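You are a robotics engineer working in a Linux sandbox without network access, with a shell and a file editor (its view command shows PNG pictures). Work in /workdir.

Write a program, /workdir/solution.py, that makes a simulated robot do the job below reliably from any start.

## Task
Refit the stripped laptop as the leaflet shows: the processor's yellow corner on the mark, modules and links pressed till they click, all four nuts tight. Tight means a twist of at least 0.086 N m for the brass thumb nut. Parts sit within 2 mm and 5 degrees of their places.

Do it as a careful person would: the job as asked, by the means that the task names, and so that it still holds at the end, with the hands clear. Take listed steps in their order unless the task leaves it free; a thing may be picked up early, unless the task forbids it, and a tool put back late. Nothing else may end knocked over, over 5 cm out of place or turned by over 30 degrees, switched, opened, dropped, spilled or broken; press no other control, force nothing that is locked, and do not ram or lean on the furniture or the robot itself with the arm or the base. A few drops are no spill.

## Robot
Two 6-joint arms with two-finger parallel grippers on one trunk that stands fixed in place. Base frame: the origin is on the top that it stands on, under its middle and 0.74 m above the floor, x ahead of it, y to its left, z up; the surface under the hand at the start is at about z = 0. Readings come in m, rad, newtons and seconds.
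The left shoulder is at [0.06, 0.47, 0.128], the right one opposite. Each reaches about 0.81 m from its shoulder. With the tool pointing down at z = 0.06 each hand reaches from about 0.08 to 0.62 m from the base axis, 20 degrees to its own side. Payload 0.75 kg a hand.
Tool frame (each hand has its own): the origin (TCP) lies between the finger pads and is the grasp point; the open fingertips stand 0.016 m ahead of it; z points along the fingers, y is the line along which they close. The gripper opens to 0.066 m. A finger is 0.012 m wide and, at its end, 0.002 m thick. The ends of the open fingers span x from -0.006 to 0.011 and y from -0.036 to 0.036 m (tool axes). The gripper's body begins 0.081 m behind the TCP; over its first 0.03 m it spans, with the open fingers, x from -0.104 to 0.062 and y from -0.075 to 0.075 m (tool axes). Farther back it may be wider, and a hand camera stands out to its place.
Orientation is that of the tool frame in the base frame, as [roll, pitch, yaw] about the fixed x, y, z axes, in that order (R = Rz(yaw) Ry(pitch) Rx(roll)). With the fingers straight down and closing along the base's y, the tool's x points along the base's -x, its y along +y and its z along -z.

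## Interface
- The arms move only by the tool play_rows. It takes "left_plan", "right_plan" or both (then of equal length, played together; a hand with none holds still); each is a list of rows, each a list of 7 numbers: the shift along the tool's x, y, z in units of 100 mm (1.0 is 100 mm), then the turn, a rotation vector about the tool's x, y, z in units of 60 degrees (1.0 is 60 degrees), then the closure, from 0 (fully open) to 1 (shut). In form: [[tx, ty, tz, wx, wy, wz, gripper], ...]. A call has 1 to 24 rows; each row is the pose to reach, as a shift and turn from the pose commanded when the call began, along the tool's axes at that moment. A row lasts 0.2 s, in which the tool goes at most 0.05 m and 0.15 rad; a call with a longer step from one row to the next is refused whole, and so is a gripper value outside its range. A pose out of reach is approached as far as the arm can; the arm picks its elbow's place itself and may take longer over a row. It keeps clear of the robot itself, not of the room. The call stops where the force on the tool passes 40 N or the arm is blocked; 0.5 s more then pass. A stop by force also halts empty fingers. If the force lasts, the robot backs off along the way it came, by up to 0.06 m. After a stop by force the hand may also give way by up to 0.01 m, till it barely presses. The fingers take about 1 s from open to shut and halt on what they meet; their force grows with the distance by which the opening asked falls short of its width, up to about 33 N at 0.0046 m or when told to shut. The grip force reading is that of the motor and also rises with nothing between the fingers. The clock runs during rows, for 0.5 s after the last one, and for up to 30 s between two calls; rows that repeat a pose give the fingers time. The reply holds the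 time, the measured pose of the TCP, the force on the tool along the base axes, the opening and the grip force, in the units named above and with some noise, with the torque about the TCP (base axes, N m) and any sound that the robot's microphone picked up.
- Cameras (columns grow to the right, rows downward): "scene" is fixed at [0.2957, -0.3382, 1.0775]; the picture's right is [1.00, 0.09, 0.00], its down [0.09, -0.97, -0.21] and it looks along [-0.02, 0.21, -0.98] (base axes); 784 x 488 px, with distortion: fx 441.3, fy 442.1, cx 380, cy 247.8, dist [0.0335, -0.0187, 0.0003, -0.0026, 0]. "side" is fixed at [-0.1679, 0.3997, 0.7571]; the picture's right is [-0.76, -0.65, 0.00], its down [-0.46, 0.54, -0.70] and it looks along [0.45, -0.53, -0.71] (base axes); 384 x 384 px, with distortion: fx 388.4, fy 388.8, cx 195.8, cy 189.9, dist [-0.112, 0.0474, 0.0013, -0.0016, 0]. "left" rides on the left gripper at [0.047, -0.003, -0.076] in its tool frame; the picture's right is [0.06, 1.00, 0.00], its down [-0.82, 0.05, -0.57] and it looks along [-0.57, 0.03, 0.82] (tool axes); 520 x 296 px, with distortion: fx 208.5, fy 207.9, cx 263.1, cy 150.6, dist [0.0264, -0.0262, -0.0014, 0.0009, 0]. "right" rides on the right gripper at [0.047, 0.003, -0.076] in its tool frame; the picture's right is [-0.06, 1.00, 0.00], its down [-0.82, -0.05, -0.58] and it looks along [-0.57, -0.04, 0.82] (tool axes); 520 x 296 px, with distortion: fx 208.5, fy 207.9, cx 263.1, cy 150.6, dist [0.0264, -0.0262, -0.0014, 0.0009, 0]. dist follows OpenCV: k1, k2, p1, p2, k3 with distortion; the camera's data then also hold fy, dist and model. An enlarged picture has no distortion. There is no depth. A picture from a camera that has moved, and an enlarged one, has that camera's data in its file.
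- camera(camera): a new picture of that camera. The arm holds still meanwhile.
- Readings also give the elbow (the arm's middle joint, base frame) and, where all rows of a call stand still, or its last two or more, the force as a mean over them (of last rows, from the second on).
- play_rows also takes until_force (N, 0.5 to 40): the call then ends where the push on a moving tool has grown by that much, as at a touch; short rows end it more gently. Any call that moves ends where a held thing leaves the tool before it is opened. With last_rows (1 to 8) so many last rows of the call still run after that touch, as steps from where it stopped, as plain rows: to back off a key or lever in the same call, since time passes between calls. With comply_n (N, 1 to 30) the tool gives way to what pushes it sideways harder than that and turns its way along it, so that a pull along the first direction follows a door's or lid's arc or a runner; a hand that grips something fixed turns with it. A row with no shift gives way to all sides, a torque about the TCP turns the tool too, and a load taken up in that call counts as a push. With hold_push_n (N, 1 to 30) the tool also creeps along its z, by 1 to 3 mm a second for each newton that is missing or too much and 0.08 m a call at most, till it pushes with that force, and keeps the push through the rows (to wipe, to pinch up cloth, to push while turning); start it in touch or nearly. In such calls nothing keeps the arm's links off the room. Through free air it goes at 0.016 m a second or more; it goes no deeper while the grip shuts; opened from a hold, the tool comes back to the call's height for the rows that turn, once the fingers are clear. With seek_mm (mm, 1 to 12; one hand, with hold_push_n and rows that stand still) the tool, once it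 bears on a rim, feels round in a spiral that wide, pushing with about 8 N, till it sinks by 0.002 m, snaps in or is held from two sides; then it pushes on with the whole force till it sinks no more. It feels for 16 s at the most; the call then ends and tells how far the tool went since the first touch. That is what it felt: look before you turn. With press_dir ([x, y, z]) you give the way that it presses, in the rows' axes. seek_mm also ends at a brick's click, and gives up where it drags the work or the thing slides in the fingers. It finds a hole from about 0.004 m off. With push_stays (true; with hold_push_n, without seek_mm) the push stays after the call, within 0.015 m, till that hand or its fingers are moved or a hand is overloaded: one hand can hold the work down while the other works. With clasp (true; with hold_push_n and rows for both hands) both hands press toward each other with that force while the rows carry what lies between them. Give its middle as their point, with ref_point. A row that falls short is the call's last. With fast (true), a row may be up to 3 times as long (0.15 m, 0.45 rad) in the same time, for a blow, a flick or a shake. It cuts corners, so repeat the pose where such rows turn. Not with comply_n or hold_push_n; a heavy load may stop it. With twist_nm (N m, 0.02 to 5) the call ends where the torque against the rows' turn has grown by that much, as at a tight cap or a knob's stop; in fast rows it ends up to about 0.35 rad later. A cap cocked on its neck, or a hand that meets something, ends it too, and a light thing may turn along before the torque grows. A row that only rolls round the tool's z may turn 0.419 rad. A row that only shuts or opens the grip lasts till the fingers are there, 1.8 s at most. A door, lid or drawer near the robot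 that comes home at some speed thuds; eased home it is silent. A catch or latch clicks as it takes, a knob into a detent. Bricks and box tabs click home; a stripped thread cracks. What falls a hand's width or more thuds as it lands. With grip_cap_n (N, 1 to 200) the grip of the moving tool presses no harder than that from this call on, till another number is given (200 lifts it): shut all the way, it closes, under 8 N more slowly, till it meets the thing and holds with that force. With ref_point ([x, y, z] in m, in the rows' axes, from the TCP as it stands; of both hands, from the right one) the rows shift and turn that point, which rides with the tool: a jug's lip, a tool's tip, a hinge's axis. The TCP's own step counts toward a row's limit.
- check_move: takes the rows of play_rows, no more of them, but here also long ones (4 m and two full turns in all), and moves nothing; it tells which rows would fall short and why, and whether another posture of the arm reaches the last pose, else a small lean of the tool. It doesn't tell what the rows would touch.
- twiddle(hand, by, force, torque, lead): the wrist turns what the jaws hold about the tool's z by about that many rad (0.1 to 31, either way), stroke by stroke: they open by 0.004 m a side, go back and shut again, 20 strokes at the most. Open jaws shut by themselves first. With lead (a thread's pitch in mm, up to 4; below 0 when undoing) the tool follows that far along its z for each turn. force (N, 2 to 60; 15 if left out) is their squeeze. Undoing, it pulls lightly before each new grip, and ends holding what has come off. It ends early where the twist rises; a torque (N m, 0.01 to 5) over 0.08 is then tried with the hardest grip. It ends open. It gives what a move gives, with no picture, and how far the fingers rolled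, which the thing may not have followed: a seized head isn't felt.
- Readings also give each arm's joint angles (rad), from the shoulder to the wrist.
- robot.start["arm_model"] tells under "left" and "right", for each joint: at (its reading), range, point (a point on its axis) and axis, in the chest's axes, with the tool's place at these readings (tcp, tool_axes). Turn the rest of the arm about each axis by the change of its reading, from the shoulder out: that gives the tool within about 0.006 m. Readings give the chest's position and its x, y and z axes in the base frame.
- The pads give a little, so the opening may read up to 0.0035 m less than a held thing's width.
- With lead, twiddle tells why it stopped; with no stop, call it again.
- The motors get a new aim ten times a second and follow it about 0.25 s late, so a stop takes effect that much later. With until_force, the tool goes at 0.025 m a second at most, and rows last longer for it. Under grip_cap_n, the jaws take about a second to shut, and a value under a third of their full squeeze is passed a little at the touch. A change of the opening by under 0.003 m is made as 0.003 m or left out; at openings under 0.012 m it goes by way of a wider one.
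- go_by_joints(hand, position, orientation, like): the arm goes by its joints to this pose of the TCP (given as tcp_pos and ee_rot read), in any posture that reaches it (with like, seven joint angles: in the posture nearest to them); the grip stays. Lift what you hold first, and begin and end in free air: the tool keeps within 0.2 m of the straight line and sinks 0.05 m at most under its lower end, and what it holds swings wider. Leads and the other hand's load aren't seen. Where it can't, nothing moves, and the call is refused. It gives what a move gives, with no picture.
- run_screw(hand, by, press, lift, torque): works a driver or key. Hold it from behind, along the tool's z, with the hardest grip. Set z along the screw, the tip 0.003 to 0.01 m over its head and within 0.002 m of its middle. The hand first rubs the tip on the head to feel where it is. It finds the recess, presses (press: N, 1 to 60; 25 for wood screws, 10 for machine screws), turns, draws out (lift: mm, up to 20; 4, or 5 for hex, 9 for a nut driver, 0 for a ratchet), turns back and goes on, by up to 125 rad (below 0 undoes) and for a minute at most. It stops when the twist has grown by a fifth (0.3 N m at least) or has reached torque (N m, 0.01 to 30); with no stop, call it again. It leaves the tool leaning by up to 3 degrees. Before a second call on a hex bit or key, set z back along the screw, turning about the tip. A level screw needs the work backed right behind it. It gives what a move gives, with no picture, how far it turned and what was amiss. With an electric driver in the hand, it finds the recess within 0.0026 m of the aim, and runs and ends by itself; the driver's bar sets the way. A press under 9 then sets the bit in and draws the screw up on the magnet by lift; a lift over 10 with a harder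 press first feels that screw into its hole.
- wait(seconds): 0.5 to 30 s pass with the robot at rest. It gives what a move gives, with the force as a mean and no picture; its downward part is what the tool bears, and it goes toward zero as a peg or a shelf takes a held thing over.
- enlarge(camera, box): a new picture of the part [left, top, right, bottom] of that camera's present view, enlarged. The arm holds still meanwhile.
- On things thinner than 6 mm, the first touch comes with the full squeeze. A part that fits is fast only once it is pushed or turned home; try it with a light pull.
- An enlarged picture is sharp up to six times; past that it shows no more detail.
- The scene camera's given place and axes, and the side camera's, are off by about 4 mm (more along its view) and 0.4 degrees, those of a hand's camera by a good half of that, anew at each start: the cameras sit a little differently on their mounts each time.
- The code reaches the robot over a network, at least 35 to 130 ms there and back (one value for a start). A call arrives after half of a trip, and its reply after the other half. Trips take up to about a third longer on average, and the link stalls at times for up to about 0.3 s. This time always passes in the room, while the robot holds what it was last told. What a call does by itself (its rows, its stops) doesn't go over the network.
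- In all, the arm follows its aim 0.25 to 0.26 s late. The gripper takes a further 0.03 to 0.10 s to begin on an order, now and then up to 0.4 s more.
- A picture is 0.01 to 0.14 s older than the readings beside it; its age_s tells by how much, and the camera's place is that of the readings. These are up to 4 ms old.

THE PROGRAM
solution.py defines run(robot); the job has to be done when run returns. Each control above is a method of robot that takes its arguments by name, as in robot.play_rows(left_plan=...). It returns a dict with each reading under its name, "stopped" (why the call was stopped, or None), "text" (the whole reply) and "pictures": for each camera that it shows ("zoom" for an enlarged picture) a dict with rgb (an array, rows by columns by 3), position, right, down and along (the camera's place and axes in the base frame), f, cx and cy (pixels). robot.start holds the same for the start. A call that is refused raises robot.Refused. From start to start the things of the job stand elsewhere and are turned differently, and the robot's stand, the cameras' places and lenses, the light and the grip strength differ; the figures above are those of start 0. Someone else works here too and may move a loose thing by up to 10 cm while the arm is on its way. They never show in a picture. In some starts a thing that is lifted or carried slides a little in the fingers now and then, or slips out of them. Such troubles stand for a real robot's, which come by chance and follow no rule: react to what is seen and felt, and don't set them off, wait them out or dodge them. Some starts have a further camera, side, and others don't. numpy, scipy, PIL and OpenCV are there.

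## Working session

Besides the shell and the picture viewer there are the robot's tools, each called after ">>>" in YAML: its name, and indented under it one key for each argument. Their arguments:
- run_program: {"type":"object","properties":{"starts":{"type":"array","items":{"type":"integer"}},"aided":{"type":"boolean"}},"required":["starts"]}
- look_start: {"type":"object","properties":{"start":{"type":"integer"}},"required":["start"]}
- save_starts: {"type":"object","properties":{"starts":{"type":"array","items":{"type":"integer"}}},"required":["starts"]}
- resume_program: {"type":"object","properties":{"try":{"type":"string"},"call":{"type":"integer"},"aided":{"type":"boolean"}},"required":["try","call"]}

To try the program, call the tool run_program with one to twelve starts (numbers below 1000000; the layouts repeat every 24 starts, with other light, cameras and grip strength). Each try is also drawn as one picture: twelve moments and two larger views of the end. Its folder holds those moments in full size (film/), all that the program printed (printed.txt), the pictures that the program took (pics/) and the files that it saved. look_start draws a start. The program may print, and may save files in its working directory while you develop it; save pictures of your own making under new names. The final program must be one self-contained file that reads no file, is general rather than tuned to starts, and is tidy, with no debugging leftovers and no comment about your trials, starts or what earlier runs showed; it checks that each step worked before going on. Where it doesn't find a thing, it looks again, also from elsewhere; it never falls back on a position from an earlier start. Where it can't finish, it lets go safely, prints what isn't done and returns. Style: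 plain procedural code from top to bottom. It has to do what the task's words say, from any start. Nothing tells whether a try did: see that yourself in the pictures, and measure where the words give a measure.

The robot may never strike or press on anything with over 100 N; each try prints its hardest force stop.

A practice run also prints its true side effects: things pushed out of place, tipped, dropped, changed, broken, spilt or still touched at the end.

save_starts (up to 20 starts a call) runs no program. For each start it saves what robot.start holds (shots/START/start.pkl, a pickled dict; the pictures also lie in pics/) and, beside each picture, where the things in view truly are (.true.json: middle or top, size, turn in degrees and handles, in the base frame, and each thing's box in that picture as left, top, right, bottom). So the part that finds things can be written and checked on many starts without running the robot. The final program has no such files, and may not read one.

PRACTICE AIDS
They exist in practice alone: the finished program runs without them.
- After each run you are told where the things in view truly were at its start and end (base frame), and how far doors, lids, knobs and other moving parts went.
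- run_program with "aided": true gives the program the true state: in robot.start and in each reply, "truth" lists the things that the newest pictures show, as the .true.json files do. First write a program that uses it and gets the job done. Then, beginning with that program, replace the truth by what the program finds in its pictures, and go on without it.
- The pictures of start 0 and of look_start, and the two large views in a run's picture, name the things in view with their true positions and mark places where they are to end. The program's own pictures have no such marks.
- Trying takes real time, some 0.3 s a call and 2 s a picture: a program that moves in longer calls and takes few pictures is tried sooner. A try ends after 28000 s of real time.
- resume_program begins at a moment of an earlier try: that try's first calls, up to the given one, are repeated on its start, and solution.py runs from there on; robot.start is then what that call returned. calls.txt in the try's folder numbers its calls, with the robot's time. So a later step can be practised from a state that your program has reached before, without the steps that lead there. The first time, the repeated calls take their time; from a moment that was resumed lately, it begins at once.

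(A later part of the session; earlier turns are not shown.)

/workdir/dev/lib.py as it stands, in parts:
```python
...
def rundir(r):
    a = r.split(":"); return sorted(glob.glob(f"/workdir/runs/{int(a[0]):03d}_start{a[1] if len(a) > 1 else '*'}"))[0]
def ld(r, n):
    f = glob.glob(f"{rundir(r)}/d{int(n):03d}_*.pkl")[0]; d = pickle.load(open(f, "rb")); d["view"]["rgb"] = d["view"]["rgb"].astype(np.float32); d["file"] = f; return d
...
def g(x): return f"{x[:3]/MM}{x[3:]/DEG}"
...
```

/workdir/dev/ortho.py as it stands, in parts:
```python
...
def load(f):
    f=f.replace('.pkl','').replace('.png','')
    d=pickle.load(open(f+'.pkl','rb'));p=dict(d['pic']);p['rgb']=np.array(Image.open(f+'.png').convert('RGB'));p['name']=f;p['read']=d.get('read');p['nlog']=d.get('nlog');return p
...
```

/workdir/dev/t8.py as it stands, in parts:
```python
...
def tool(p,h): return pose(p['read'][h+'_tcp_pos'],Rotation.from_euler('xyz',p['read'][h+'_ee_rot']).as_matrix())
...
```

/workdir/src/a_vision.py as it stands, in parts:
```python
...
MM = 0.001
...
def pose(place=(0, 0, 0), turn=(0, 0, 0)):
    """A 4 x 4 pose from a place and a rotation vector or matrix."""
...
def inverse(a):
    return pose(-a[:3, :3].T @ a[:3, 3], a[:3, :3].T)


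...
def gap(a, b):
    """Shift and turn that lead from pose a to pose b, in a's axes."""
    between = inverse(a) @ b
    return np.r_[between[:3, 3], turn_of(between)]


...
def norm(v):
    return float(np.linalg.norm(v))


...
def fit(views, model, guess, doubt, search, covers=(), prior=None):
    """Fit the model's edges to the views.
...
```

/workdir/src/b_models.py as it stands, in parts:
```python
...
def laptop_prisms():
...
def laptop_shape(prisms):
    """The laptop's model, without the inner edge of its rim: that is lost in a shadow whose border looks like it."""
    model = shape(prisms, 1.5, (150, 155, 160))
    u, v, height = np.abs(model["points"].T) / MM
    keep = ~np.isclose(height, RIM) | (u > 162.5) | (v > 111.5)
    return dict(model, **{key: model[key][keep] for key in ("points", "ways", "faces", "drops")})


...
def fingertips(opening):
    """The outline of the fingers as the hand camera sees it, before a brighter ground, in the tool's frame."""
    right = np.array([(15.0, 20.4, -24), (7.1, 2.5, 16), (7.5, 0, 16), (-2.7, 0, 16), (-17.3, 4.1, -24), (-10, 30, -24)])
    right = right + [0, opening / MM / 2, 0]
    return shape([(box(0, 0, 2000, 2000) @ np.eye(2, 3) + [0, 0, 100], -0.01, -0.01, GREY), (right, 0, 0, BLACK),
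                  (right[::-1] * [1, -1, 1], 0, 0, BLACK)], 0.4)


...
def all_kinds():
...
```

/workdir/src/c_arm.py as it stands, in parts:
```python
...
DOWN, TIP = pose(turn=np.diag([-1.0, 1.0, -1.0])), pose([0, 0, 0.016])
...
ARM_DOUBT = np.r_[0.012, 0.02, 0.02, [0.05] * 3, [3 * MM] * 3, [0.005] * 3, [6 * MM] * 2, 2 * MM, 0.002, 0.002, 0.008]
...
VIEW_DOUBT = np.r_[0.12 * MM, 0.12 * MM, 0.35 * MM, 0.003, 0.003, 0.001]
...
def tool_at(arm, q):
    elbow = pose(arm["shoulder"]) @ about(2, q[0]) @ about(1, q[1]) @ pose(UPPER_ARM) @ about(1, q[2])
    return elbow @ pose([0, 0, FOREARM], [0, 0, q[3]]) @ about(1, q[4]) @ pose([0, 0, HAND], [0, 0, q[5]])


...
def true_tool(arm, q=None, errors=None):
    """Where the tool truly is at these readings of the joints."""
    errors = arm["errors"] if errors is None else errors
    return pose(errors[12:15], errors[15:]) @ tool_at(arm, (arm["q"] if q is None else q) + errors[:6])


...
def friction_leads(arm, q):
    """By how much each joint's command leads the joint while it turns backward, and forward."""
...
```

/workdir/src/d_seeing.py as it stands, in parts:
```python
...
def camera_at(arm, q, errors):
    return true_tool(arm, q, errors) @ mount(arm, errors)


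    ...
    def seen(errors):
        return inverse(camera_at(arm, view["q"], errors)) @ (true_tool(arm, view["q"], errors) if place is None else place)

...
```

```bash
cd /workdir && cat > dev/t41.py <<'E'
# free fits of the laptop in each learn view of a run -> /tmp/obs.pkl
exec(open("/workdir/dev/lib.py").read())
K=all_kinds(); bench=laptop_shape(laptop_prisms()); OUT=[]
for r,lim in (("23:14",38),("23:7",36),("23:3",39),("23:12",39),("23:5",39),("23:22",34)):
    cell=pickle.load(open(glob.glob(rundir(r)+"/cell*.pkl")[0],"rb")); P=pickle.load(open(rundir(r)+"/plays.pkl","rb")); seen=set()
    for f in sorted(glob.glob(rundir(r)+"/d*_learn.pkl"))[::-1]:
        n=int(f.split("/")[-1][1:4])
        if n>lim: continue
        d=ld(r,n); v=d["view"]; tips=not v["blind"]; key=(d["hand"],tuple(v["q"].round(4)),tips)
        if key in seen: continue
        seen.add(key); arm=[a for a in cell["arms"] if a["hand"]==d["hand"]][0]
        model=fingertips(0.066) if tips else bench; cov=[(K[k]["model"],T) for k,T in d["cov"]]
        T,share,kn=fit([v],model,d["T"],[0.003]*3+[0.02]*3,0.002,cov)
        p=min([p for p in P if p[2]==d["hand"]],key=lambda p:norm(p[7]-v["q"]))
        OUT.append(dict(run=r,hand=d["hand"],n=n,tips=tips,q=v["q"],seen=inverse(v["pose"])@T,kn=kn,share=share,L=cell["laptop"],lead=p[6][-1]-p[7],arm={k:arm[k] for k in("shoulder","eye","side","errors")}))
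pickle.dump(OUT,open("/tmp/obs.pkl","wb")); print(len(OUT))
E
python dev/t41.py
cat > dev/t42.py <<'E'
exec(open("/workdir/dev/lib.py").read())
from scipy.optimize import least_squares
O=pickle.load(open("/tmp/obs.pkl","rb"))
def run_fit(X,extra,verbose=False):
    arm=X[0]["arm"]; sd=np.r_[ARM_DOUBT,[0.003 if "hand" in extra else 1e-7]*3,[0.01 if "hand" in extra else 1e-7]*3,[0.01 if "gain" in extra else 1e-7]*6,[0.01 if "play" in extra else 1e-7]*6,[0.003 if "len" in extra else 1e-7]*0]
    def pred(x,e):
        q=x["q"]; mid=np.mean(friction_leads(arm,q),axis=0)
        dq=e[24:30]*(q-[0,0.3,1.5,0,1.3,0])+e[30:36]*np.sign(x["lead"]-mid)
        cam=camera_at(arm,q+dq,e[:18]); tool=true_tool(arm,q+dq,e[:18])
        return inverse(cam)@(tool@pose(e[18:21],e[21:24]) if x["tips"] else x["L"]), inverse(cam)@tool@TIP
    def res(z,raw=False):
        e=z*sd; out=[z]; rr=[]
        for x in X:
            s,tip=pred(x,e); d=gap(x["seen"],s)
            at=inverse(x["seen"])@tip
            lever=np.transpose([gap(np.eye(4),at@pose(st[:3],st[3:])@inverse(at)) for st in 1e-5*np.eye(6)])/1e-5 if "W" not in x else None
            if "W" not in x:
                C=np.linalg.inv(0.2*x["kn"]+1e-3*np.eye(6))+lever@np.diag(VIEW_DOUBT**2)@lever.T; x["W"]=np.linalg.cholesky(np.linalg.inv(C)).T
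            out.append(x["W"]@d); rr.append(gap(tip,x["seen"]@inverse(s)@tip))
        return rr if raw else np.concatenate(out)
    s=least_squares(res,np.r_[arm["errors"]/ARM_DOUBT,np.zeros(18)])
    if verbose:
        for x,r in zip(X,res(s.x,True)): print("     ",x["n"],"tips" if x["tips"] else "",f"{x['share']:.2f} q6 {x['q'][5]:.1f}",g(r))
    return 2*s.cost,s.x*sd
for key in sorted({(x["run"],x["hand"]) for x in O}):
    X=sorted([x for x in O if (x["run"],x["hand"])==key],key=lambda x:x["n"])
    if len(X)<8: continue
    print(key,len(X))
    for extra in ("","hand","gain","play"):
        c,e=run_fit(X,extra,extra=="" ); print(f"  {extra:5s} chi2 {c:.0f} mount",e[6:9]*1000,{"":"","hand":e[18:24]*1000,"gain":e[24:30]*1000,"play":e[30:36]*1000}[extra])
E
python dev/t42.py
```

```text
96
('23:12', 'left') 9
      9 tips 0.89 q6 1.6 [ 1.  0. -0.][0.1 0.5 0. ]
      10  0.80 q6 1.6 [-1.4 -0.5 -0.4][-0.   0.8  0.1]
      11  0.80 q6 1.6 [-1.6 -0.3 -0.2][-0.1  1.  -0.1]
      12  0.89 q6 -2.1 [-0.7  0.3  0.4][0.2 0.3 0.2]
      13  0.84 q6 -2.0 [-0.6  0.5  0.7][0.3 0.4 0.1]
      14  0.80 q6 -1.3 [-0.9 -0.4 -0.1][-0.3  0.8 -0.1]
      15  0.86 q6 -1.1 [-1.3 -0.3 -0.3][-0.   0.6  0.1]
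      33  0.93 q6 -0.8 [-0.6 -0.   0.2][-0.1  0.4  0. ]
      38  0.88 q6 -2.8 [-0.8  0.3 -0.2][0.1 0.6 0. ]
        chi2 117 mount [-0.9  0.3 -1.9] 
  hand  chi2 17 mount [ 0.4  0.4 -2.5] [ 2.1  0.2 -0.5  0.8 -1.6  0.7]
  gain  chi2 103 mount [-1.   0.3 -2. ] [ -1.3 -11.   -6.3   2.2  -4.6  -0.9]
  play  chi2 112 mount [-1.   0.3 -2. ] [ 0.4 -0.7 -0.2 -0.5 -0.2 -0.2]
('23:14', 'left') 10
      9 tips 0.91 q6 1.6 [0.2 0.  0. ][0.1 0.1 0.1]
      10  0.76 q6 1.6 [-0.3  0.1  0. ][ 0.1  0.2 -0. ]
      11  0.89 q6 1.6 [-0.3  0.1  0.2][-0. -0. -0.]
      12  0.89 q6 -2.1 [-0.2  0.1 -0. ][ 0.  -0.   0.1]
      13  0.85 q6 -2.0 [-0.3  0.4  0.4][0.1 0.2 0. ]
      14  0.81 q6 -1.4 [-0.7 -0.2  0.1][-0.2  0.3 -0.1]
      15  0.87 q6 -1.1 [-0.4  0.2  0.4][0.2 0.2 0.1]
      33  0.91 q6 -2.8 [ 0.1  0.  -0.2][-0.1  0.1 -0. ]
      35  0.92 q6 -2.8 [ 0.  -0.  -0.4][-0.1  0.1 -0. ]
      38  0.91 q6 -2.7 [-0.1 -0.2 -0.1][-0.1  0.1 -0. ]
        chi2 16 mount [ 0.6  0.2 -0.7] 
  hand  chi2 10 mount [ 1.   0.2 -0.3] [ 0.5 -0.   0.5  1.  -1.3  3.1]
  gain  chi2 16 mount [ 0.6  0.2 -0.8] [ 0.5  1.2 -0.9  0.8  0.9 -0.2]
  play  chi2 16 mount [ 0.6  0.2 -0.7] [ 0.2 -0.1 -0.1 -1.2 -0.1 -0.1]
('23:22', 'left') 8
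      9 tips 0.88 q6 1.6 [ 0.3 -0.2 -0.3][0.3 0.  0.1]
      10  0.84 q6 1.6 [-0.5  0.4  0.3][0.  0.2 0. ]
      11  0.79 q6 1.7 [-0.5  0.4  0.2][0.  0.4 0. ]
      12  0.87 q6 -2.1 [-0.3  0.2 -0.2][0.1 0.2 0.1]
      13  0.81 q6 -2.0 [-0.6  0.4  0.2][ 0.2  0.3 -0. ]
      14  0.78 q6 -1.3 [-1.3 -0.2  0.5][-0.3  0.8 -0.1]
      15  0.86 q6 -1.1 [-1.   0.7  1.1][0.4 0.6 0.1]
      33  0.87 q6 -2.7 [-0.6  0.1 -0.5][-0.1  0.4  0. ]
        chi2 36 mount [ 0.7 -2.1 -0.6] 
  hand  chi2 12 mount [ 1.3 -2.4 -0.9] [ 0.9 -0.5 -0.6  3.1 -3.1  3.2]
  gain  chi2 33 mount [ 0.7 -2.  -0.5] [ 1.7 -0.7 -2.9 -2.3 -0.5 -0.5]
  play  chi2 26 mount [ 0.6 -2.  -0.3] [ 0.8  0.4  0.4 -2.   0.3 -0. ]
('23:3', 'right') 9
      23 tips 0.88 q6 -1.6 [ 0.7 -0.3  0.1][-0.2  0.4 -0.2]
      24  0.76 q6 -1.6 [-1.9  0.6  0.5][0.1 1.  0.1]
      25  0.91 q6 -1.6 [-1.1  0.1 -0.5][0.  0.5 0.1]
      26  0.89 q6 2.1 [-0.7  0.2 -0. ][ 0.   0.3 -0.1]
      27  0.92 q6 2.0 [-0.6 -0.2  0.8][0.  0.3 0. ]
      28  0.83 q6 1.3 [-1.1  0.1  0.5][0.3 0.6 0. ]
      29  0.86 q6 1.2 [-0.8  0.3 -0. ][0.  0.4 0. ]
      33  0.80 q6 1.3 [-0.3  0.5  0.1][ 0.2  0.4 -0. ]
      38  0.86 q6 -2.8 [-0.6  0.3 -0.6][-0.   0.3 -0. ]
        chi2 86 mount [ 3.6  1.1 -4.1] 
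  hand  chi2 16 mount [ 4.7  0.6 -3.5] [ 1.7 -0.8  0.6 -3.1 -1.  -4.6]
  gain  chi2 78 mount [ 3.5  1.2 -4.2] [-1.3  0.9 -3.8  3.5 -7.8 -0.5]
  play  chi2 76 mount [ 3.5  1.1 -4.2] [-0.7 -0.7 -0.1  1.3 -1.  -0.1]
('23:5', 'right') 9
      23 tips 0.84 q6 -1.6 [1.  0.1 0. ][-0.2  0.5 -0.1]
      24  0.79 q6 -1.6 [-2.   0.1 -0.3][-0.1  1.   0.1]
      25  0.92 q6 -1.5 [-1.2 -0.5 -0.6][-0.1  0.5  0. ]
      26  0.90 q6 2.1 [-1.1 -0.2  0.2][-0.   0.5 -0.2]
      27  0.92 q6 2.1 [-1.3 -0.2  0.3][ 0.   0.5 -0. ]
      28  0.85 q6 1.4 [-1.3 -0.2  0.2][ 0.2  0.9 -0. ]
      29  0.88 q6 1.2 [-1.6 -0.1  0.4][-0.2  0.6  0. ]
      33  0.80 q6 2.0 [-0.5  0.2 -0.2][ 0.1  0.6 -0.1]
      38  0.85 q6 -2.8 [-0.4 -0.  -0.5][-0.   0.4 -0. ]
        chi2 134 mount [-2.1  0.8  2.6] 
  hand  chi2 19 mount [-0.7  0.8  3.2] [ 2.3  0.   0.6 -2.5 -0.3 -1.5]
  gain  chi2 121 mount [-2.2  0.8  2.5] [ 1.3 -2.1 -6.5  3.6 -6.3 -1.3]
  play  chi2 123 mount [-2.2  0.8  2.8] [ 0.4 -0.7  0.6 -2.2  0.3 -0.7]
('23:7', 'right') 9
      23 tips 0.82 q6 -1.6 [ 0.4 -0.2 -0.3][-0.1  0.  -0.1]
      24  0.79 q6 -1.6 [-1.4  0.8  0.6][0.4 0.7 0.2]
      25  0.88 q6 -1.6 [-0.8 -0.  -0. ][0.2 0.4 0.1]
      26  0.89 q6 2.0 [-0.2  0.3  0.7][-0.1  0.1 -0.2]
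      27  0.94 q6 1.9 [-0.1 -0.2  0.4][-0.   0.3 -0. ]
      28  0.87 q6 1.3 [-1.1  0.3  0.2][0.2 0.5 0. ]
      29  0.91 q6 1.2 [-0.6  0.4  0.6][0.2 0.3 0.1]
      33  0.86 q6 -2.8 [-0.  -0.2 -0. ][ 0.   0.1 -0. ]
      35  0.86 q6 -2.8 [-1.  1. -0.][-0.   0.1 -0.2]
        chi2 73 mount [ 1.5 -2.5 -5.1] 
  hand  chi2 35 mount [ 2.3 -3.  -4.9] [ 1.2 -0.8 -0.  -2.7 -4.2 -1.5]
  gain  chi2 68 mount [ 1.5 -2.4 -5.2] [-2.9 -6.1 -3.9  2.  -6.2  0.4]
  play  chi2 59 mount [ 1.4 -2.4 -4.8] [-0.4 -0.3  1.1 -0.5  0.6 -0.7]
```

```bash
cd /workdir && awk '$1<=156' runs/023_start14/fine.txt | cut -c1-230 | sed -E 's/rot \[[^]]*\] //' | sed -n 1,75p
```

```text
69 steer l 1 off [ 1.  -0.9 18.6] F [-0.1 -0.7  2.7] dcmd [  0.5  11.3   9.   -3.7 -20.6   2.6] dq [  0.1  12.3   4.1  -4.7 -15.    2.8] lead [-2.2 -8.3  5.3 -5.9 -8.5 -0.9]
70 steer l 1 off [ 0.8 -0.5 11.4] F [ 0.5 -0.9  1.9] dcmd [  0.6   9.5  10.2  -2.8 -20.7   2.2] dq [ -0.   10.8  10.4  -0.4 -21.2  -1.3] lead [-1.5 -9.5  5.1 -8.3 -8.   2.6]
71 steer l 1 off [0.5 0.  6.2] F [ 1.4 -1.1  2.4] dcmd [  0.8   7.6   7.9  -3.6 -16.5   3.4] dq [ -0.4   7.4   8.3  -0.3 -15.6   2.2] lead [ -0.4  -9.3   4.8 -11.5  -9.    3.8]
72 steer l 1 off [-1.2  0.1  2.1] F [ 0.4 -0.4  0.9] dcmd [  1.    6.2   5.7  -4.  -12.9   2.8] dq [  0.6   3.   11.2 -10.6 -19.2   7.8] lead [ 0.  -6.1 -0.7 -4.9 -2.7 -1.1]
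73 steer l 1 off [-1.   0.1 -0.6] F [ 0.1 -0.9  1.9] dcmd [ 0.7  4.8  0.6  0.8 -4.2 -0.7] dq [ 0.7  5.   2.4 -0.2 -7.4  1.1] lead [ 0.1 -6.3 -2.5 -3.9  0.4 -2.9]
80 steer l 1 off [2.1 0.3 7.6] F [0.3 0.2 1.4] dcmd [-1.1  5.8  3.6 -2.6 -7.3  1.5] dq [-0.5  4.9  1.5 -3.1 -5.4 -1.1] lead [-5.6 -8.1  2.6 -6.2 -5.   1.6]
81 steer l 1 off [ 2.3 -0.2  4.3] F [ 0.6 -1.1  1.5] dcmd [-1.2  5.3  4.  -2.  -7.   2.5] dq [ 0.1  5.4  3.3 -0.5 -9.6  0.6] lead [-6.9 -8.2  3.3 -7.7 -2.5  3.5]
82 steer l 1 off [0.4 0.6 1.2] F [ 0.4 -0.6  2.5] dcmd [-1.5  3.9  3.2 -2.3 -4.1  2.5] dq [-1.   1.5  8.9 -4.9 -7.5  5.3] lead [-7.3 -5.7 -2.4 -5.1  1.   0.7]
83 steer l 1 off [-0.6  0.2 -0.6] F [-0.2 -1.1  1.3] dcmd [-1.   3.3 -0.8 -0.1 -0.7  0.1] dq [-2.   2.5  2.2 -1.1 -4.2  2.6] lead [-6.3 -5.  -5.4 -4.1  4.5 -1.8]
84 steer l 1 off [-0.7  0.4 -1. ] F [-0.3 -0.8  2.8] dcmd [ 0.1  1.  -2.5  0.9  2.7 -1.4] dq [-0.4  1.1 -0.   0.8  0.7 -0.7] lead [-5.8 -5.1 -7.9 -4.   6.5 -2.5]
85 steer l 1 off [-0.6  0.4 -0.9] F [-0.4  1.6  0.9] dcmd [ 0.3  0.5 -2.5  0.6  2.3 -1. ] dq [ 0.2 -0.  -0.3  0.   0.4  0.2] lead [ -5.8  -4.6 -10.1  -3.4   8.4  -3.7]
86 steer l 1 off [-1.2  1.  -2. ] F [-1.1  3.7 -0.6] dcmd [ 0.2  0.5 -2.4  0.6  2.2 -1.1] dq [-2.5  1.7  1.1  4.1  0.9 -5.2] lead [ -3.1  -5.8 -13.6  -7.    9.7   0.4]
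87 steer l 1 off [-1.5  1.9 -2.2] F [-1.5  4.7  0.2] dcmd [ 1.3 -0.3 -2.9 -1.3  1.8  1.2] dq [-0.3  0.7 -0.5  1.1  4.7 -0.9] lead [ -1.5  -6.8 -16.   -9.4   6.7   2.5]
88 steer l 1 off [-1.3  0.8 -1.1] F [-1.7  4.3 -0.7] dcmd [ 1.4 -0.6 -2.7 -1.8 -0.4  1.6] dq [ 1.3  2.2 -7.5 -4.4  6.   4.9] lead [ -1.4  -9.6 -11.2  -6.7   0.3  -0.9]
89 lower l 1 off [-0.3 -1.3  2.5] F [-0.8  0.4  0.7] dcmd [  0.8   2.5   5.    0.2 -11.5  -0.6] dq [ 0.6  0.6 -1.3 -0.7 -8.9 -1.9] lead [-1.1 -7.6 -4.9 -5.8 -2.3  0.4]
90 lower l 1 off [-0.1 -2.4  1.4] F [0.9 0.3 2.2] dcmd [-0.   3.5  3.5 -0.  -7.   0. ] dq [-0.3  0.6  2.8 -0.5 -9.7  0.2] lead [-0.8 -4.7 -4.2 -5.3  0.4  0.3]
91 lower l 1 off [ 0.3 -2.8 -0.4] F [ 0.7 -0.5  4.7] dcmd [-0.   3.5  3.4 -0.  -7.   0. ] dq [ 0.8  3.6  0.7 -0.5 -5.2  1.2] lead [-1.6 -4.8 -1.4 -4.8 -1.4 -0.9]
92 lower l 1 off [ 0.6 -3.2 -0.6] F [-1.7  1.3  7.7] dcmd [-0.   3.6  3.4 -0.  -6.9  0. ] dq [-0.5  0.   0.7  1.2 -3.4 -2.9] lead [-1.2 -1.3  1.2 -6.1 -4.9  2. ]
93 push l 2 off [ 0.7 -4.3 -1. ] F [-0.4 -0.2 10.7] dcmd [-0.1  6.8  4.8  0.1  0.2  0. ] dq [-0.2  1.8 -1.4 -1.3 -3.2  0.4] lead [-1.1  3.7  7.4 -4.7 -1.5  1.6]
97 steer l 1 off [ 0.7 -2.9 10.9] F [ 3.  -6.  -1.1] dcmd [  2.8  -6.7  24.7  -6.9 -37.2   6.1] dq [  0.7  -3.5   4.6  -5.2 -22.9   5.3] lead [  0.2 -32.9   1.8  -4.9  -6.3   1.5]
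98 steer l 1 off [ 1.1 -1.5  6.6] F [ 2.3 -4.9 -1.4] dcmd [  3.3  -7.1  29.9  -6.6 -37.9   5.5] dq [  2.6  -7.6  28.2  -1.5 -35.3   5.3] lead [  0.8 -32.4   3.5 -10.   -9.    1.7]
99 steer l 1 off [ 1.9 -1.   2. ] F [ 2.3 -5.8 -0.6] dcmd [  2.6  -4.9  21.9  -7.2 -29.    4.2] dq [  6.6  -2.7  21.6 -10.7 -32.3   7.6] lead [ -3.2 -34.6   3.8  -6.5  -5.7  -1.7]
100 steer l 1 off [ 1.5 -0.2  1.5] F [ 2.2 -5.  -0.1] dcmd [ -0.4  -3.7  12.1  -2.4 -14.4   0.8] dq [ 1.3 -2.5  5.9 -3.2 -4.4  3. ] lead [ -4.8 -35.8  10.   -5.7 -15.6  -3.9]
101 steer l 1 off [ 1.1  0.2 -0.3] F [ 2.8 -4.9 -0.2] dcmd [-1.5 -1.3  4.6  0.4 -5.1 -1.8] dq [ -1.1  -1.6   9.3   1.6 -11.7  -1.5] lead [ -5.2 -35.5   5.3  -6.9  -9.   -4.2]
102 steer l 1 off [1.1 0.2 0.2] F [ 2.  -4.9 -1.5] dcmd [-1.  -0.5  0.4 -0.3  0.2 -1.1] dq [ 0.8 -3.1  3.3 -1.9 -3.9  1.8] lead [ -7.  -32.9   2.3  -5.3  -5.   -7.1]
103 steer l 1 off [0.5 0.6 0.6] F [ 2.6 -5.6 -0.1] dcmd [-1.4  0.8 -1.1  0.5  1.9 -1.9] dq [-0.9 -2.4  2.3  0.1  0.  -0.9] lead [ -7.5 -29.7  -1.1  -4.9  -3.1  -8.1]
104 steer l 1 off [-0.2  0.3  0.6] F [ 1.3 -3.9 -0.8] dcmd [-1.   1.9 -2.2  0.5  1.9 -1.5] dq [-1.8 -0.   0.1  0.1 -0.1 -1.8] lead [ -6.7 -27.8  -3.3  -4.5  -1.   -7.8]
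105 lower l 1 off [-0.4 -1.1  3.8] F [ 0.9 -3.9  0.3] dcmd [-0.   3.5  3.5 -0.1 -7.1  0.2] dq [ -2.4  -1.    3.1   1.2 -10.2  -2.7] lead [ -4.3 -23.2  -2.9  -5.8   2.1  -4.9]
106 lower l 1 off [-0.3 -1.4  3.3] F [ 0.8 -2.   0.8] dcmd [-0.   3.6  3.5 -0.1 -7.1  0.2] dq [ 0.3  0.6  1.  -1.  -3.4  0.9] lead [ -4.6 -20.2  -0.4  -4.9  -1.5  -5.6]
107 lower l 1 off [-0.3 -1.2  2.2] F [ 1.2 -2.7  1.1] dcmd [-0.   3.7  3.4 -0.1 -7.1  0.2] dq [-0.1 -1.3  6.3  0.6 -8.6 -0.1] lead [ -4.5 -15.3  -3.3  -5.5  -0.   -5.3]
108 lower l 1 off [ 0.4 -2.5  1.7] F [ 1.9 -1.4  2.5] dcmd [-0.   3.7  3.3 -0.1 -7.   0.2] dq [-0.1  1.5 -0.3  0.9 -7.  -0.4] lead [ -4.5 -13.2   0.3  -6.5  -0.   -4.7]
109 lower l 1 off [ 0.3 -2.6  0.7] F [ 0.7 -1.2  1.9] dcmd [-0.   3.8  3.3 -0.1 -7.   0.2] dq [ 0.5 -0.7  5.2 -2.1 -8.1  1.8] lead [-5.  -8.7 -1.6 -4.6  1.1 -6.4]
110 lower l 1 off [ 0.3 -2.8  0.3] F [0.9 0.1 6.4] dcmd [-0.   3.8  3.2 -0.1 -7.   0.2] dq [-0.7 -0.4  2.2  1.2 -4.5 -1.2] lead [-4.3 -4.5 -0.6 -5.9 -1.4 -4.9]
111 push l 2 off [ 0.5 -2.9  0.1] F [-0.3 -0.1  9.4] dcmd [-0.1  6.8  5.1  1.4  2.   0. ] dq [ 1.   0.5  0.1 -1.7 -1.1 -7. ] lead [-5.3  1.8  4.4 -2.7  1.6  2.1]
115 steer l 1 off [ 1.1 -0.9 10.5] F [ 0.6 -1.1 -0.6] dcmd [ -0.3   3.9   6.3  -0.1 -10.9  -0.1] dq [ 0.6 -0.9 -1.2  0.5 -2.4 -1.7] lead [  1.7 -25.4 -11.6  -5.7   1.    5.8]
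116 steer l 1 off [ 2.6 -3.3 10.6] F [ 1.  -2.6  0.1] dcmd [ -0.6   5.4   8.7  -0.3 -13.1   0.6] dq [  0.4   1.2  -1.6   0.7 -10.7   0.2] lead [  0.7 -21.1  -1.2  -6.6  -1.4   6.2]
117 steer l 1 off [ 2.3 -1.8  6.7] F [ 0.7 -0.8  0.6] dcmd [ -0.9   5.6  10.6  -0.6 -10.3   0.5] dq [  1.3  -0.2  14.7  -1.5 -16.2   2.7] lead [ -1.6 -15.3  -5.3  -5.8   4.6   3.9]
118 steer l 1 off [ 2.2 -1.5  6.5] F [-0.7  0.6  1.6] dcmd [-1.5  5.7  4.   0.1 -3.  -0.7] dq [ 0.1 -0.7  1.8 -0.  -1.1  0.1] lead [-3.1 -8.9 -3.1 -5.7  2.7  3. ]
119 steer l 1 off [ 1.6 -0.5  3.1] F [-0.3  1.2  0.4] dcmd [-1.5  5.3  2.   0.1 -0.3 -0.8] dq [-1.2  5.4  3.4  2.  -2.1 -1.8] lead [-3.4 -9.  -4.6 -7.6  4.4  4.1]
120 steer l 1 off [ 1.7 -0.2  2.2] F [-0.2  1.4  1.7] dcmd [-0.9  2.8  0.4 -0.8  0.6  0. ] dq [ 1.   3.6 -2.7 -1.4  4.   1.7] lead [-5.3 -9.8 -1.5 -6.9  1.   2.4]
121 steer l 1 off [ 1.6 -0.3  2.1] F [ 0.2 -0.9  1.8] dcmd [-1.4  1.2  1.6 -0.2 -1.2 -0.7] dq [ 0.3 -0.9  2.  -0.9 -2.9 -0.2] lead [-7.  -7.7 -1.8 -6.2  2.7  1.9]
122 steer l 1 off [ 0.3  0.3 -0.1] F [-0.5  2.2  0. ] dcmd [-1.5  1.6  0.7  0.2  0.1 -0.6] dq [-2.2  4.5  0.5 -0.   2.6 -1. ] lead [ -6.4 -10.6  -1.6  -5.9   0.3   2.2]
123 lower l 1 off [0.2 0.5 1.8] F [-0.8  0.1  2.4] dcmd [-0.   3.6  3.5 -0.1 -7.1  0.2] dq [-0.7  4.1 -0.9  1.5  0.6  2.7] lead [ -5.7 -11.1   2.8  -7.5  -7.4  -0.3]
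124 lower l 1 off [ 0.7 -0.4  0.1] F [ 0.8 -1.   3. ] dcmd [-0.   3.6  3.5 -0.1 -7.1  0.2] dq [-0.3  4.   0.   1.1 -6.6 -0.6] lead [ -5.4 -11.4   6.3  -8.7  -7.9   0.5]
125 lower l 1 off [ 0.8 -0.9 -0. ] F [0.  0.8 8.1] dcmd [-0.   3.7  3.4 -0.1 -7.1  0.2] dq [ 0.5 -0.7  1.8 -1.9 -4.7  1.6] lead [ -5.9  -7.    7.9  -6.8 -10.3  -0.9]
126 push l 2 off [ 1.  -1.3 -0. ] F [ 0.2 -3.  14.2] dcmd [-0.1  6.7  5.   1.3  1.4  0. ] dq [ -0.6  -3.7   6.3   1.2 -10.8  -3. ] lead [-5.4  3.4  6.5 -6.7  1.9  2.1]
130 steer l 1 off [-0.7 -1.1 11.1] F [ 0.1 -3.1 -0.9] dcmd [  0.8   4.9   4.7   0.2 -10.   -0.2] dq [ 1.  -0.5 -4.1 -1.8  0.9  1.7] lead [ -3.5 -25.4  -7.8  -4.5  -2.6  -0.1]
131 steer l 1 off [ 0.1 -2.8 10.6] F [ 1.8 -2.8  0.1] dcmd [  0.5   6.6   7.9   1.1 -13.4  -1. ] dq [ -0.1  -0.7   3.5   0.6 -14.   -0.2] lead [ -2.8 -18.1  -3.4  -4.   -2.   -0.9]
132 steer l 1 off [ 0.4 -2.6  9.2] F [-0.6  0.6  0.5] dcmd [ 0.7  7.9  7.2  0.8 -9.  -1. ] dq [  0.7  -0.9   6.8   0.  -10.3   1. ] lead [-2.7 -9.3 -3.  -3.3 -0.7 -2.9]
133 steer l 1 off [ 1.3 -2.2  6.9] F [-0.3 -0.3  2.3] dcmd [ 0.5  8.2  4.1  0.8 -4.3 -1.4] dq [ 0.7  4.7  0.7  3.4 -2.4 -7.8] lead [-2.9 -5.8  0.4 -5.8 -2.6  3.4]
134 steer l 1 off [ 1.  -0.9  3. ] F [0.  0.7 1.1] dcmd [ 0.   5.2  2.9 -0.8 -1.3  2.1] dq [-0.1  5.8  4.7  1.3 -3.4  4.7] lead [-2.9 -6.3 -1.5 -7.9 -0.5  0.9]
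135 steer l 1 off [-0.2 -1.   1.7] F [0.2 0.  1.9] dcmd [ 0.   2.6  0.7 -1.4  0.3  0. ] dq [-0.4  2.1  1.5 -5.2 -1.7  0.3] lead [-2.4 -5.8 -2.2 -4.1  1.5  0.6]
136 steer l 1 off [-0.5 -0.4  0.9] F [ 0.3 -1.3  2. ] dcmd [ 0.2  1.6  0.1  1.   1.  -0.1] dq [ 0.3  0.6  1.9 -0.4 -0.1  2.6] lead [-2.5 -4.8 -4.1 -2.7  2.7 -2.1]
137 steer l 1 off [0.1 0.2 0.6] F [ 1.  -0.5  2.4] dcmd [ 0.1  1.4 -0.8  1.2  1.1 -1.3] dq [ 0.6 -0.5  1.9  2.5 -1.2 -0.6] lead [-3.  -2.9 -6.7 -4.   5.  -2.8]
138 lower l 1 off [0.3 0.1 1.1] F [-0.1  0.   1.4] dcmd [-0.   3.6  3.6 -0.1 -7.1  0.2] dq [-0.3  6.6  0.3  1.2 -4.2 -0.6] lead [-2.7 -5.9 -3.5 -5.3  2.1 -2. ]
139 lower l 1 off [-0.4 -0.3 -1.3] F [-0.6 -0.1  1.9] dcmd [-0.   3.6  3.5 -0.1 -7.1  0.2] dq [-1.7  3.5  3.3 -0.2 -6.8  0.7] lead [-1.  -5.8 -3.4 -5.2  1.7 -2.6]
140 lower l 1 off [-0.4 -0.5 -2.8] F [-0.9  0.9  9.3] dcmd [-0.   3.7  3.4 -0.1 -7.1  0.2] dq [-0.   2.8  1.1  0.1 -4.  -1.9] lead [-1.  -4.9 -1.  -5.3 -1.4 -0.6]
141 push l 2 off [-0.4 -0.5 -2.8] F [ 0.3 -0.6 14.2] dcmd [-0.1  6.7  5.   1.2  1.5  0. ] dq [ 0.2 -0.5  0.9 -0.5 -1.3  0.5] lead [-1.2  2.3  3.1 -3.7  1.5 -1. ]
145 steer l 1 off [ 1.2 -0.7 10. ] F [ 1.4 -1.3 -0.3] dcmd [-1.7  4.   5.5  1.1 -9.8 -2.6] dq [-1.7 -1.3 -0.7  0.5 -2.6 -2. ] lead [ -7.1 -27.9 -10.1  -4.8  -2.5  -7.7]
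146 steer l 1 off [ 2.1 -3.1 10.1] F [ 1.1 -1.3 -0.1] dcmd [ -1.4   5.8   7.4   1.2 -11.5  -2.4] dq [  0.3   1.   -1.3  -1.4 -10.1   1. ] lead [ -8.8 -23.2  -1.3  -2.2  -3.9 -11.2]
147 steer l 1 off [ 0.7 -4.4  9.7] F [-0.2 -1.9  1.6] dcmd [-1.8  6.1  9.1  2.  -8.8 -3.4] dq [ -6.4  -0.4   2.2   5.8  -6.2 -17.1] lead [ -4.2 -16.8   5.6  -6.   -6.5   2.6]
148 steer l 1 off [ 0.4 -2.9  6. ] F [ 0.5 -2.4  1.3] dcmd [ 1.1  6.2  8.1 -0.6 -6.   4.3] dq [  0.2   0.4  13.3   0.9 -14.1   8.3] lead [ -3.4 -10.9   0.4  -7.5   1.5  -1.4]
149 steer l 1 off [-0.2 -1.9  3.3] F [-1.   0.7  0. ] dcmd [ 1.3  5.3  1.  -1.2  2.2  1.1] dq [-0.5  5.1  1.3  0.   1.1 -2.3] lead [ -1.6 -10.8   0.1  -8.7   2.7   2. ]
150 steer l 1 off [-0.2 -1.8  3.2] F [-0.3  0.   1.5] dcmd [ 1.5  3.   0.4 -1.2  1.7  2.1] dq [ 0.1 -0.1  0.6 -0.  -0.4  0.1] lead [-0.2 -7.7 -0.1 -9.9  4.8  4. ]
151 steer l 1 off [-0.5 -0.8  2.2] F [0.8 0.9 0.9] dcmd [ 1.5  3.   0.2 -1.2  1.9  2.1] dq [ 1.   1.7  0.6 -1.1  3.5  1.6] lead [  0.3  -6.4  -0.5 -10.    3.3   4.5]
152 steer l 1 off [-0.5 -0.6  1.9] F [0.6 0.2 2.3] dcmd [ 1.   2.2 -0.1 -0.7  0.4  1.4] dq [ 0.2  1.4 -1.3 -0.2  2.1  0.3] lead [  1.1  -5.5   0.6 -10.5   1.6   5.6]
153 steer l 1 off [-0.3  0.8 -1.1] F [-1.4  1.3  1. ] dcmd [ 0.9  1.6  0.5 -0.6 -0.6  1.2] dq [ 1.5  4.5  3.5  0.2 -1.6  1.6] lead [  0.6  -8.5  -2.4 -11.3   2.7   5.2]
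154 lower l 1 off [-0.5  1.1  0.6] F [-0.4  1.5  1.2] dcmd [ 0.3  3.9  3.2 -0.8 -8.4  0.7] dq [-0.   4.4 -0.5 -0.5  0.7  1.3] lead [  0.9  -9.    1.3 -11.6  -6.3   4.5]
155 lower l 1 off [ 0.8  0.7 -0.8] F [ 0.4 -0.7  0.5] dcmd [-0.   3.6  3.5 -0.1 -7.1  0.1] dq [ 1.9  2.8  0.7  1.1 -6.2 -0.5] lead [ -1.   -8.2   4.  -12.8  -7.2   5.2]
156 lower l 1 off [ 0.6  0.7 -2.7] F [-0.1  1.1  7.8] dcmd [-0.   3.7  3.4 -0.1 -7.1  0.1] dq [ 0.6  3.1  2.1 -2.3 -4.4  2. ] lead [ -1.7  -7.6   5.3 -10.5  -9.9   3.3]
```

```bash
cd /workdir && cat > dev/t43.py <<'E'
exec(open("/workdir/dev/lib.py").read())
rows=[]
for d in sorted(glob.glob("/workdir/runs/02[23]_start*")):
    P=pickle.load(open(d+"/plays.pkl","rb")); cell=pickle.load(open(sorted(glob.glob(d+"/cell*.pkl"))[0],"rb")); A={a["hand"]:a for a in cell["arms"]}
    for a,b in zip(P,P[1:]):
        if b[3][-1:] in (["steer"],["lower"]) and a[3][-1:] in (["steer"],["lower"]) and a[2]==b[2] and b[8][2]<4 and a[8][2]<4 and b[0]==a[0]+1:
            arm=A[b[2]]; tip=lambda q:(tool_at(arm,q)@TIP)[:3,3]
            dc=tip(b[6][-1])-tip(b[4]+b[5]); dm=tip(b[7])-tip(b[4]); pc=tip(a[6][-1])-tip(a[4]+a[5]); pm=tip(a[7])-tip(a[4])
            r=(tip(b[7])-arm["shoulder"])[:2]; R=norm(r); r/=R; t=np.array([-r[1],r[0]]); e=dm-dc
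            rows.append([-dc[2]/MM,-pc[2]/MM,-pm[2]/MM,e[:2]@r/MM,e[:2]@t/MM,e[2]/MM,R,dm[:2]@t/MM])
X=np.array(rows); print(len(X))
for lo,hi in((0,1),(1,2),(2,3),(3,4.5),(4.5,6),(6,10)):
    m=(X[:,0]>=lo)&(X[:,0]<hi)&(X[:,2]>0.6*lo)&(X[:,2]>0.6*X[:,1])
    if m.sum()>3: print(lo,hi,m.sum(),"mean",X[m,3:6].mean(0).round(2).tolist(),"sd",X[m,3:6].std(0).round(2).tolist(),"tang moved",X[m,7].std().round(2),"mad",(1.48*np.median(abs(X[m,3:6]-np.median(X[m,3:6],0)),0)).round(2).tolist())
E
python dev/t43.py
```

```text
2358
0 1 212 mean [-0.07, 0.04, -0.23] sd [0.6, 0.4, 0.55] tang moved 0.46 mad [0.47, 0.32, 0.52]
1 2 233 mean [0.09, -0.06, 0.02] sd [0.71, 0.53, 0.84] tang moved 0.6 mad [0.65, 0.45, 0.78]
2 3 334 mean [0.15, -0.0, 0.5] sd [0.71, 0.36, 0.91] tang moved 0.52 mad [0.58, 0.24, 0.78]
3 4.5 159 mean [0.14, 0.04, 0.08] sd [0.83, 0.51, 0.94] tang moved 0.77 mad [0.57, 0.54, 0.63]
4.5 6 74 mean [0.08, -0.01, -0.0] sd [0.66, 0.49, 0.64] tang moved 0.64 mad [0.6, 0.45, 0.49]
6 10 17 mean [0.39, 0.12, 0.1] sd [0.82, 0.48, 0.82] tang moved 0.57 mad [0.69, 0.56, 0.36]
```

```bash
cd /workdir && grep -h REPLY runs/02[0-3]_start*/log.txt | cut -c13-200 | sed -E 's/[0-9.]+/N/g; s/^ +//' | sort | uniq -c | sort -rn | head -20; grep -n -A3 -B1 "REPLY" runs/023_start22/log.txt | cut -c1-300 | head
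```

```text
     27 REPLY check_move None {'left hand would fall short': 'row N, N, N, N, N, N (row N: the arm would meet the other arm; short by N m and N rad; no clear posture reaches the last p
     14 REPLY play_rows None {'left hand out of reach, approached as far as the arm can': "row N (row N: the arm would meet the robot's body; short by N m and N rad)"}
     11 REPLY play_rows stopped in row N (right hand): the force on the tool passed its limit at N N (the readings are from after the stop); the commanded pose is now the measured one {'righ
      4 REPLY check_move None {'left hand would fall short': 'row N, N, N, N, N, N (row N: the arm would meet the other arm; short by N m and N rad; no clear posture reaches the last pos
      4 REPLY check_move None {'left hand would fall short': 'row N, N, N, N, N, N (row N: the arm would meet the other arm; short by N m and N rad; no clear posture reaches the last po
      3 REPLY play_rows None {'the left tool went since the first touch': [N, N, -N]}
      3 REPLY play_rows None {'heard': 'snap'}
      3 REPLY check_move None {'left hand would fall short': 'row N, N, N, N, N, N, N (row N: the arm would meet the other arm; short by N m and N rad; no clear posture reaches the las
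      2 REPLY play_rows stopped in row N (right hand): the force on the tool passed its limit at N N (the readings are from after the stop); the commanded pose is now the measured one {'stop
      2 REPLY play_rows stopped in row N (right hand): the arm was blocked (hand on something outside); the commanded pose is now the measured one {'stopped in row N (right hand)': 'the arm
      2 REPLY play_rows stopped in row N (left hand): it sank and bears again, or is held from two sides; the commanded pose is now the measured one {'the left tool went since the first touch': [
      2 REPLY play_rows None {'the right tool went since the first touch': [-N, -N, -N]}
      2 REPLY check_move None {'left hand would fall short': 'row N, N, N, N, N, N, N (row N: joint N at its end (N is at the shoulder); short by N m and N rad; no clear posture reache
      1 REPLY play_rows stopped in row N (right hand): the held thing left the tool; the commanded pose is now the measured one {'stopped in row N (right hand)': 'the held thing left the too
      1 REPLY play_rows stopped in row N (right hand): it sank and bears again, or is held from two sides; the commanded pose is now the measured one {'the right tool went since the first touch':
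      1 REPLY play_rows stopped in row N (left hand): the held thing left the tool; the commanded pose is now the measured one {'stopped in row N (left hand)': 'the held thing left the tool; th
      1 REPLY play_rows stopped in row N (left hand): the force on the tool passed its limit at N N (the readings are from after the stop); the commanded pose is now the measured one {'stopp
      1 REPLY play_rows None {'the right tool went since the first touch': [N, N, -N]}
      1 REPLY play_rows None {'the right tool went since the first touch': [N, -N, -N]}
      1 REPLY play_rows None {'the right tool went since the first touch': [-N, N, -N]}
156- 134    190  EXP undone nut [-0.9 -4.7 -2.8] F [-3.5  5.1  8.8] tw -0.01 lead [  2.3  -5.8  -3.3   0.5 -15.9  -5.3] q6 -0.91 open 12.2
157: 135    192    REPLY play_rows stopped in row 5 (left hand): the held thing left the tool; the commanded pose is now the measured one {'stopped in row 5 (left hand)': 'the held thing left the tool; the commanded pose is now the measured one'}
158- 135    192  roll -2.75 stopped in row 5 (left hand): the held thing left the tool;  q6 -2.448 twist -0.02 tip [-94.3 -79.1  36.5] lead [0. 0. 0. 0. 0. 0.] F [-0.8  0.2  0.3] 0.0
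159- 135    192  EXP undone nut [ 6.7 -9.  -2.9] F [-0.8  0.2  0.3] tw -0.02 lead [0. 0. 0. 0. 0. 0.] q6 -2.45 open 0.0
160- 136    194  EXP lifted nut [10.1 -7.8 25.7] F [ 0.8 -0.5 -2.8] tw -0.03 lead [  0.3 -22.7   0.2   0.   -5.1  -0.1] q6 -2.45 open 0.0
```

```bash
cd /workdir && grep -h "REPLY check_move" runs/02[0-3]_start*/log.txt | cut -c13-420 | head -3; grep -h "REPLY check_move" runs/02[0-3]_start*/log.txt | grep -v "other arm" | cut -c13-420 | head -3; for f in runs/02[0-3]_start*/log.txt; do grep -H -B2 -A1 -E "out of reach|held thing left" $f | cut -c1-260 | head -8; done | head -50
```

```text
   REPLY check_move None {'left hand would fall short': 'row 5, 6, 7, 8, 9, 10 (row 5: the arm would meet the other arm; short by 0.1 m and 0.175 rad; no clear posture reaches the last pose from here; it does with the tool turned by [-0.349, 0.401, 0.0] rad about the base axes)'}
   REPLY check_move None {'left hand would fall short': 'row 5, 6, 7, 8, 9, 10 (row 5: the arm would meet the other arm; short by 0.097 m and 0.14 rad; no clear posture reaches the last pose from here; it does with the tool turned by [-0.436, 0.297, 0.0] rad about the base axes)'}
   REPLY check_move None {'left hand would fall short': 'row 5, 6, 7, 8, 9, 10 (row 5: the arm would meet the other arm; short by 0.098 m and 0.105 rad; no clear posture reaches the last pose from here; it does with the tool turned by [-0.489, 0.175, 0.017] rad about the base axes)'}
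   REPLY check_move None {'left hand would fall short': 'row 4, 5, 6, 7, 8, 9, 10 (row 4: joint 6 at its end (1 is at the shoulder); short by 0.028 m and 1.134 rad; no clear posture reaches the last pose from here; it does with the tool turned by [-0.297, -0.436, 0.017] rad about the base axes)'}
   REPLY check_move None {'left hand would fall short': 'row 4, 5, 6, 7, 8, 9, 10 (row 4: joint 6 at its end (1 is at the shoulder); short by 0.028 m and 1.204 rad; no clear posture reaches the last pose from here; it does with the tool turned by [-0.262, -0.454, 0.017] rad about the base axes)'}
   REPLY check_move None {'right hand would fall short': 'row 5, 6, 7, 8, 9, 10 (row 5: joint 6 at its end (1 is at the shoulder); short by 0.002 m and 2.653 rad; another posture of the arm reaches the last pose)'}
runs/022_start14/log.txt- 519    509    opening 0.0 -> 20.9 grip 32.6
runs/022_start14/log.txt- 520    510   take -> True
runs/022_start14/log.txt: 521    513       REPLY play_rows stopped in row 4 (right hand): the held thing left the tool; the commanded pose is now the measured one {'stopped in row 4 (right hand)': 'the held thing left the tool; the commanded pose is now the me
runs/022_start14/log.txt: 521    513    travel stopped in row 4 (right hand): the held thing left the tool; the commanded pose is now the measured one off [  40.7 -296.     9.3] rot [  6.3  -2.2 -33.3] F [-0.7  0.2 -0.6]
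runs/022_start14/log.txt- 521    513   put -> False
runs/022_start2/log.txt- 194    248   park right
runs/022_start2/log.txt- 203    248   survey 0s d040_survey
runs/022_start2/log.txt: 204    253      REPLY play_rows None {'left hand out of reach, approached as far as the arm can': "row 7 (row 7: the arm would meet the robot's body; short by 0.02 m and 0.105 rad)"}
runs/022_start2/log.txt- 205    254   park left
runs/022_start2/log.txt: 206    256      REPLY play_rows stopped in row 7 (right hand): the force on the tool passed its limit at 45 N (the readings are from after the stop); the commanded pose is now the measured one {'right hand out of reach, approached as f
runs/022_start2/log.txt- 207    256   park right
--
runs/022_start2/log.txt- 220    264   park right
runs/022_start5/log.txt- 150    194   park right
runs/022_start5/log.txt- 158    194   survey 4s d033_survey
runs/022_start5/log.txt: 159    202      REPLY play_rows None {'left hand out of reach, approached as far as the arm can': "row 7 (row 7: the arm would meet the robot's body; short by 0.006 m and 0.035 rad)"}
runs/022_start5/log.txt- 160    203   park left
runs/022_start5/log.txt: 161    205      REPLY play_rows stopped in row 7 (right hand): the force on the tool passed its limit at 42 N (the readings are from after the stop); the commanded pose is now the measured one {'right hand out of reach, approached as f
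runs/022_start5/log.txt- 162    206   park right
--
runs/022_start5/log.txt- 575    570   park right
runs/023_start22/log.txt- 134    190  roll -0.9166666666666665 None q6 -0.911 twist -0.01 tip [-101.9  -74.5   36.6] lead [  2.3  -5.8  -3.3   0.5 -15.9  -5.3] F [-3.5  5.1  8.8] 12.2
runs/023_start22/log.txt- 134    190  EXP undone nut [-0.9 -4.7 -2.8] F [-3.5  5.1  8.8] tw -0.01 lead [  2.3  -5.8  -3.3   0.5 -15.9  -5.3] q6 -0.91 open 12.2
runs/023_start22/log.txt: 135    192    REPLY play_rows stopped in row 5 (left hand): the held thing left the tool; the commanded pose is now the measured one {'stopped in row 5 (left hand)': 'the held thing left the tool; the commanded pose is now the measure
runs/023_start22/log.txt: 135    192  roll -2.75 stopped in row 5 (left hand): the held thing left the tool;  q6 -2.448 twist -0.02 tip [-94.3 -79.1  36.5] lead [0. 0. 0. 0. 0. 0.] F [-0.8  0.2  0.3] 0.0
runs/023_start22/log.txt- 135    192  EXP undone nut [ 6.7 -9.  -2.9] F [-0.8  0.2  0.3] tw -0.02 lead [0. 0. 0. 0. 0. 0.] q6 -2.45 open 0.0
```

```bash
cd /workdir && awk '$1>=505 && $1<=600' runs/022_start14/log.txt | grep -v -E "opening|travel None|learn|steer|lower" | cut -c1-220 | head -40
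```

```text
 505    490   plan red link [412.9 -65.7 4.8 h56.2 t0.0] right lean 10 cost 0.7 final True open 38 hold [ 0.   3.1 20.7] goal [0.0 -30.0 22.6 h0.0 t0.0] 0s
 509    499    recognise redlink [412.5 -66.3 6.8 h56.1 t0.1] s0.74 d [-0.8 -0.1  2. ][ 0.  0. -0.] d041_rredlink
 509    499   spot -> True
 510    499   plan red link [412.5 -66.3 6.8 h56.1 t0.1] right lean 10 cost 0.2 final True open 38 hold [ 0.   3.1 18.7] goal [0.0 -30.0 22.6 h0.0 t0.0] 0s
 512    501    match redlink [412.4 -66.1 6.8 h56.2 t0.5] s0.62 d [0.1 0.2 0. ][-0.5  0.   0.1] d042_redlink
 520    510   take -> True
 521    513       REPLY play_rows stopped in row 4 (right hand): the held thing left the tool; the commanded pose is now the measured one {'stopped in row 4 (right hand)': 'the held thing left the tool; the commanded pos
 521    513    travel stopped in row 4 (right hand): the held thing left the tool; the commanded pose is now the measured one off [  40.7 -296.     9.3] rot [  6.3  -2.2 -33.3] F [-0.7  0.2 -0.6]
 521    513   put -> False
 523    514   park left
 525    518   park right
 533    518   survey 5s d043_survey
 533    518       redlink [375.7 -28.7 6.0 h45.6 t0.1]
 533    518       nut [-64.4 -62.3 13.9 h96.5 t4.8]
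 533    518       nut [-82.2 -64.0 10.9 h90.8 t0.0]
 533    518       nut [-72.0 -92.3 11.5 h91.0 t0.0]
 534    518   plan red link [375.7 -28.7 6.0 h45.6 t0.1] right lean 10 cost 0.2 final True open 38 hold [ 0.   3.1 19.4] goal [0.0 -30.0 22.6 h0.0 t0.0] 0s
 538    530    recognise redlink [376.1 -29.4 6.2 h45.7 t0.2] s0.77 d [-0.2 -0.7  0.2][0.2 0.1 0.1] d044_rredlink
 538    530   spot -> True
 539    530   plan red link [376.1 -29.4 6.2 h45.7 t0.2] right lean 10 cost 0.1 final True open 38 hold [ 0.   3.1 19.2] goal [0.0 -30.0 22.6 h0.0 t0.0] 0s
 541    532    match redlink [375.8 -29.1 7.0 h45.9 t0.6] s0.60 d [-0.   0.4  0.8][-0.8  0.   0.2] d045_redlink
 549    541   take -> True
 553    545    match redlink [0.7 -31.3 37.7 h0.3 t0.9] s0.75 d [-0.1 -0.4  0.4][-1.  -0.   0.4] d047_redlink
 561    550    match redlink [2.0 -32.0 32.6 h0.1 t0.5] s0.76 d [ 0.   0.  -0.1][ 0.1 -0.  -0. ] d049_redlink
 575    561    match redlink [2.5 -31.2 33.4 h-0.0 t0.9] s0.76 d [ 0. -0.  0.][-0. -0. -0.] d051_redlink
 589    573    match redlink [1.0 -31.3 35.5 h0.2 t0.6] s0.75 d [-0. -0.  0.][-0.   0.2  0. ] d053_redlink
```

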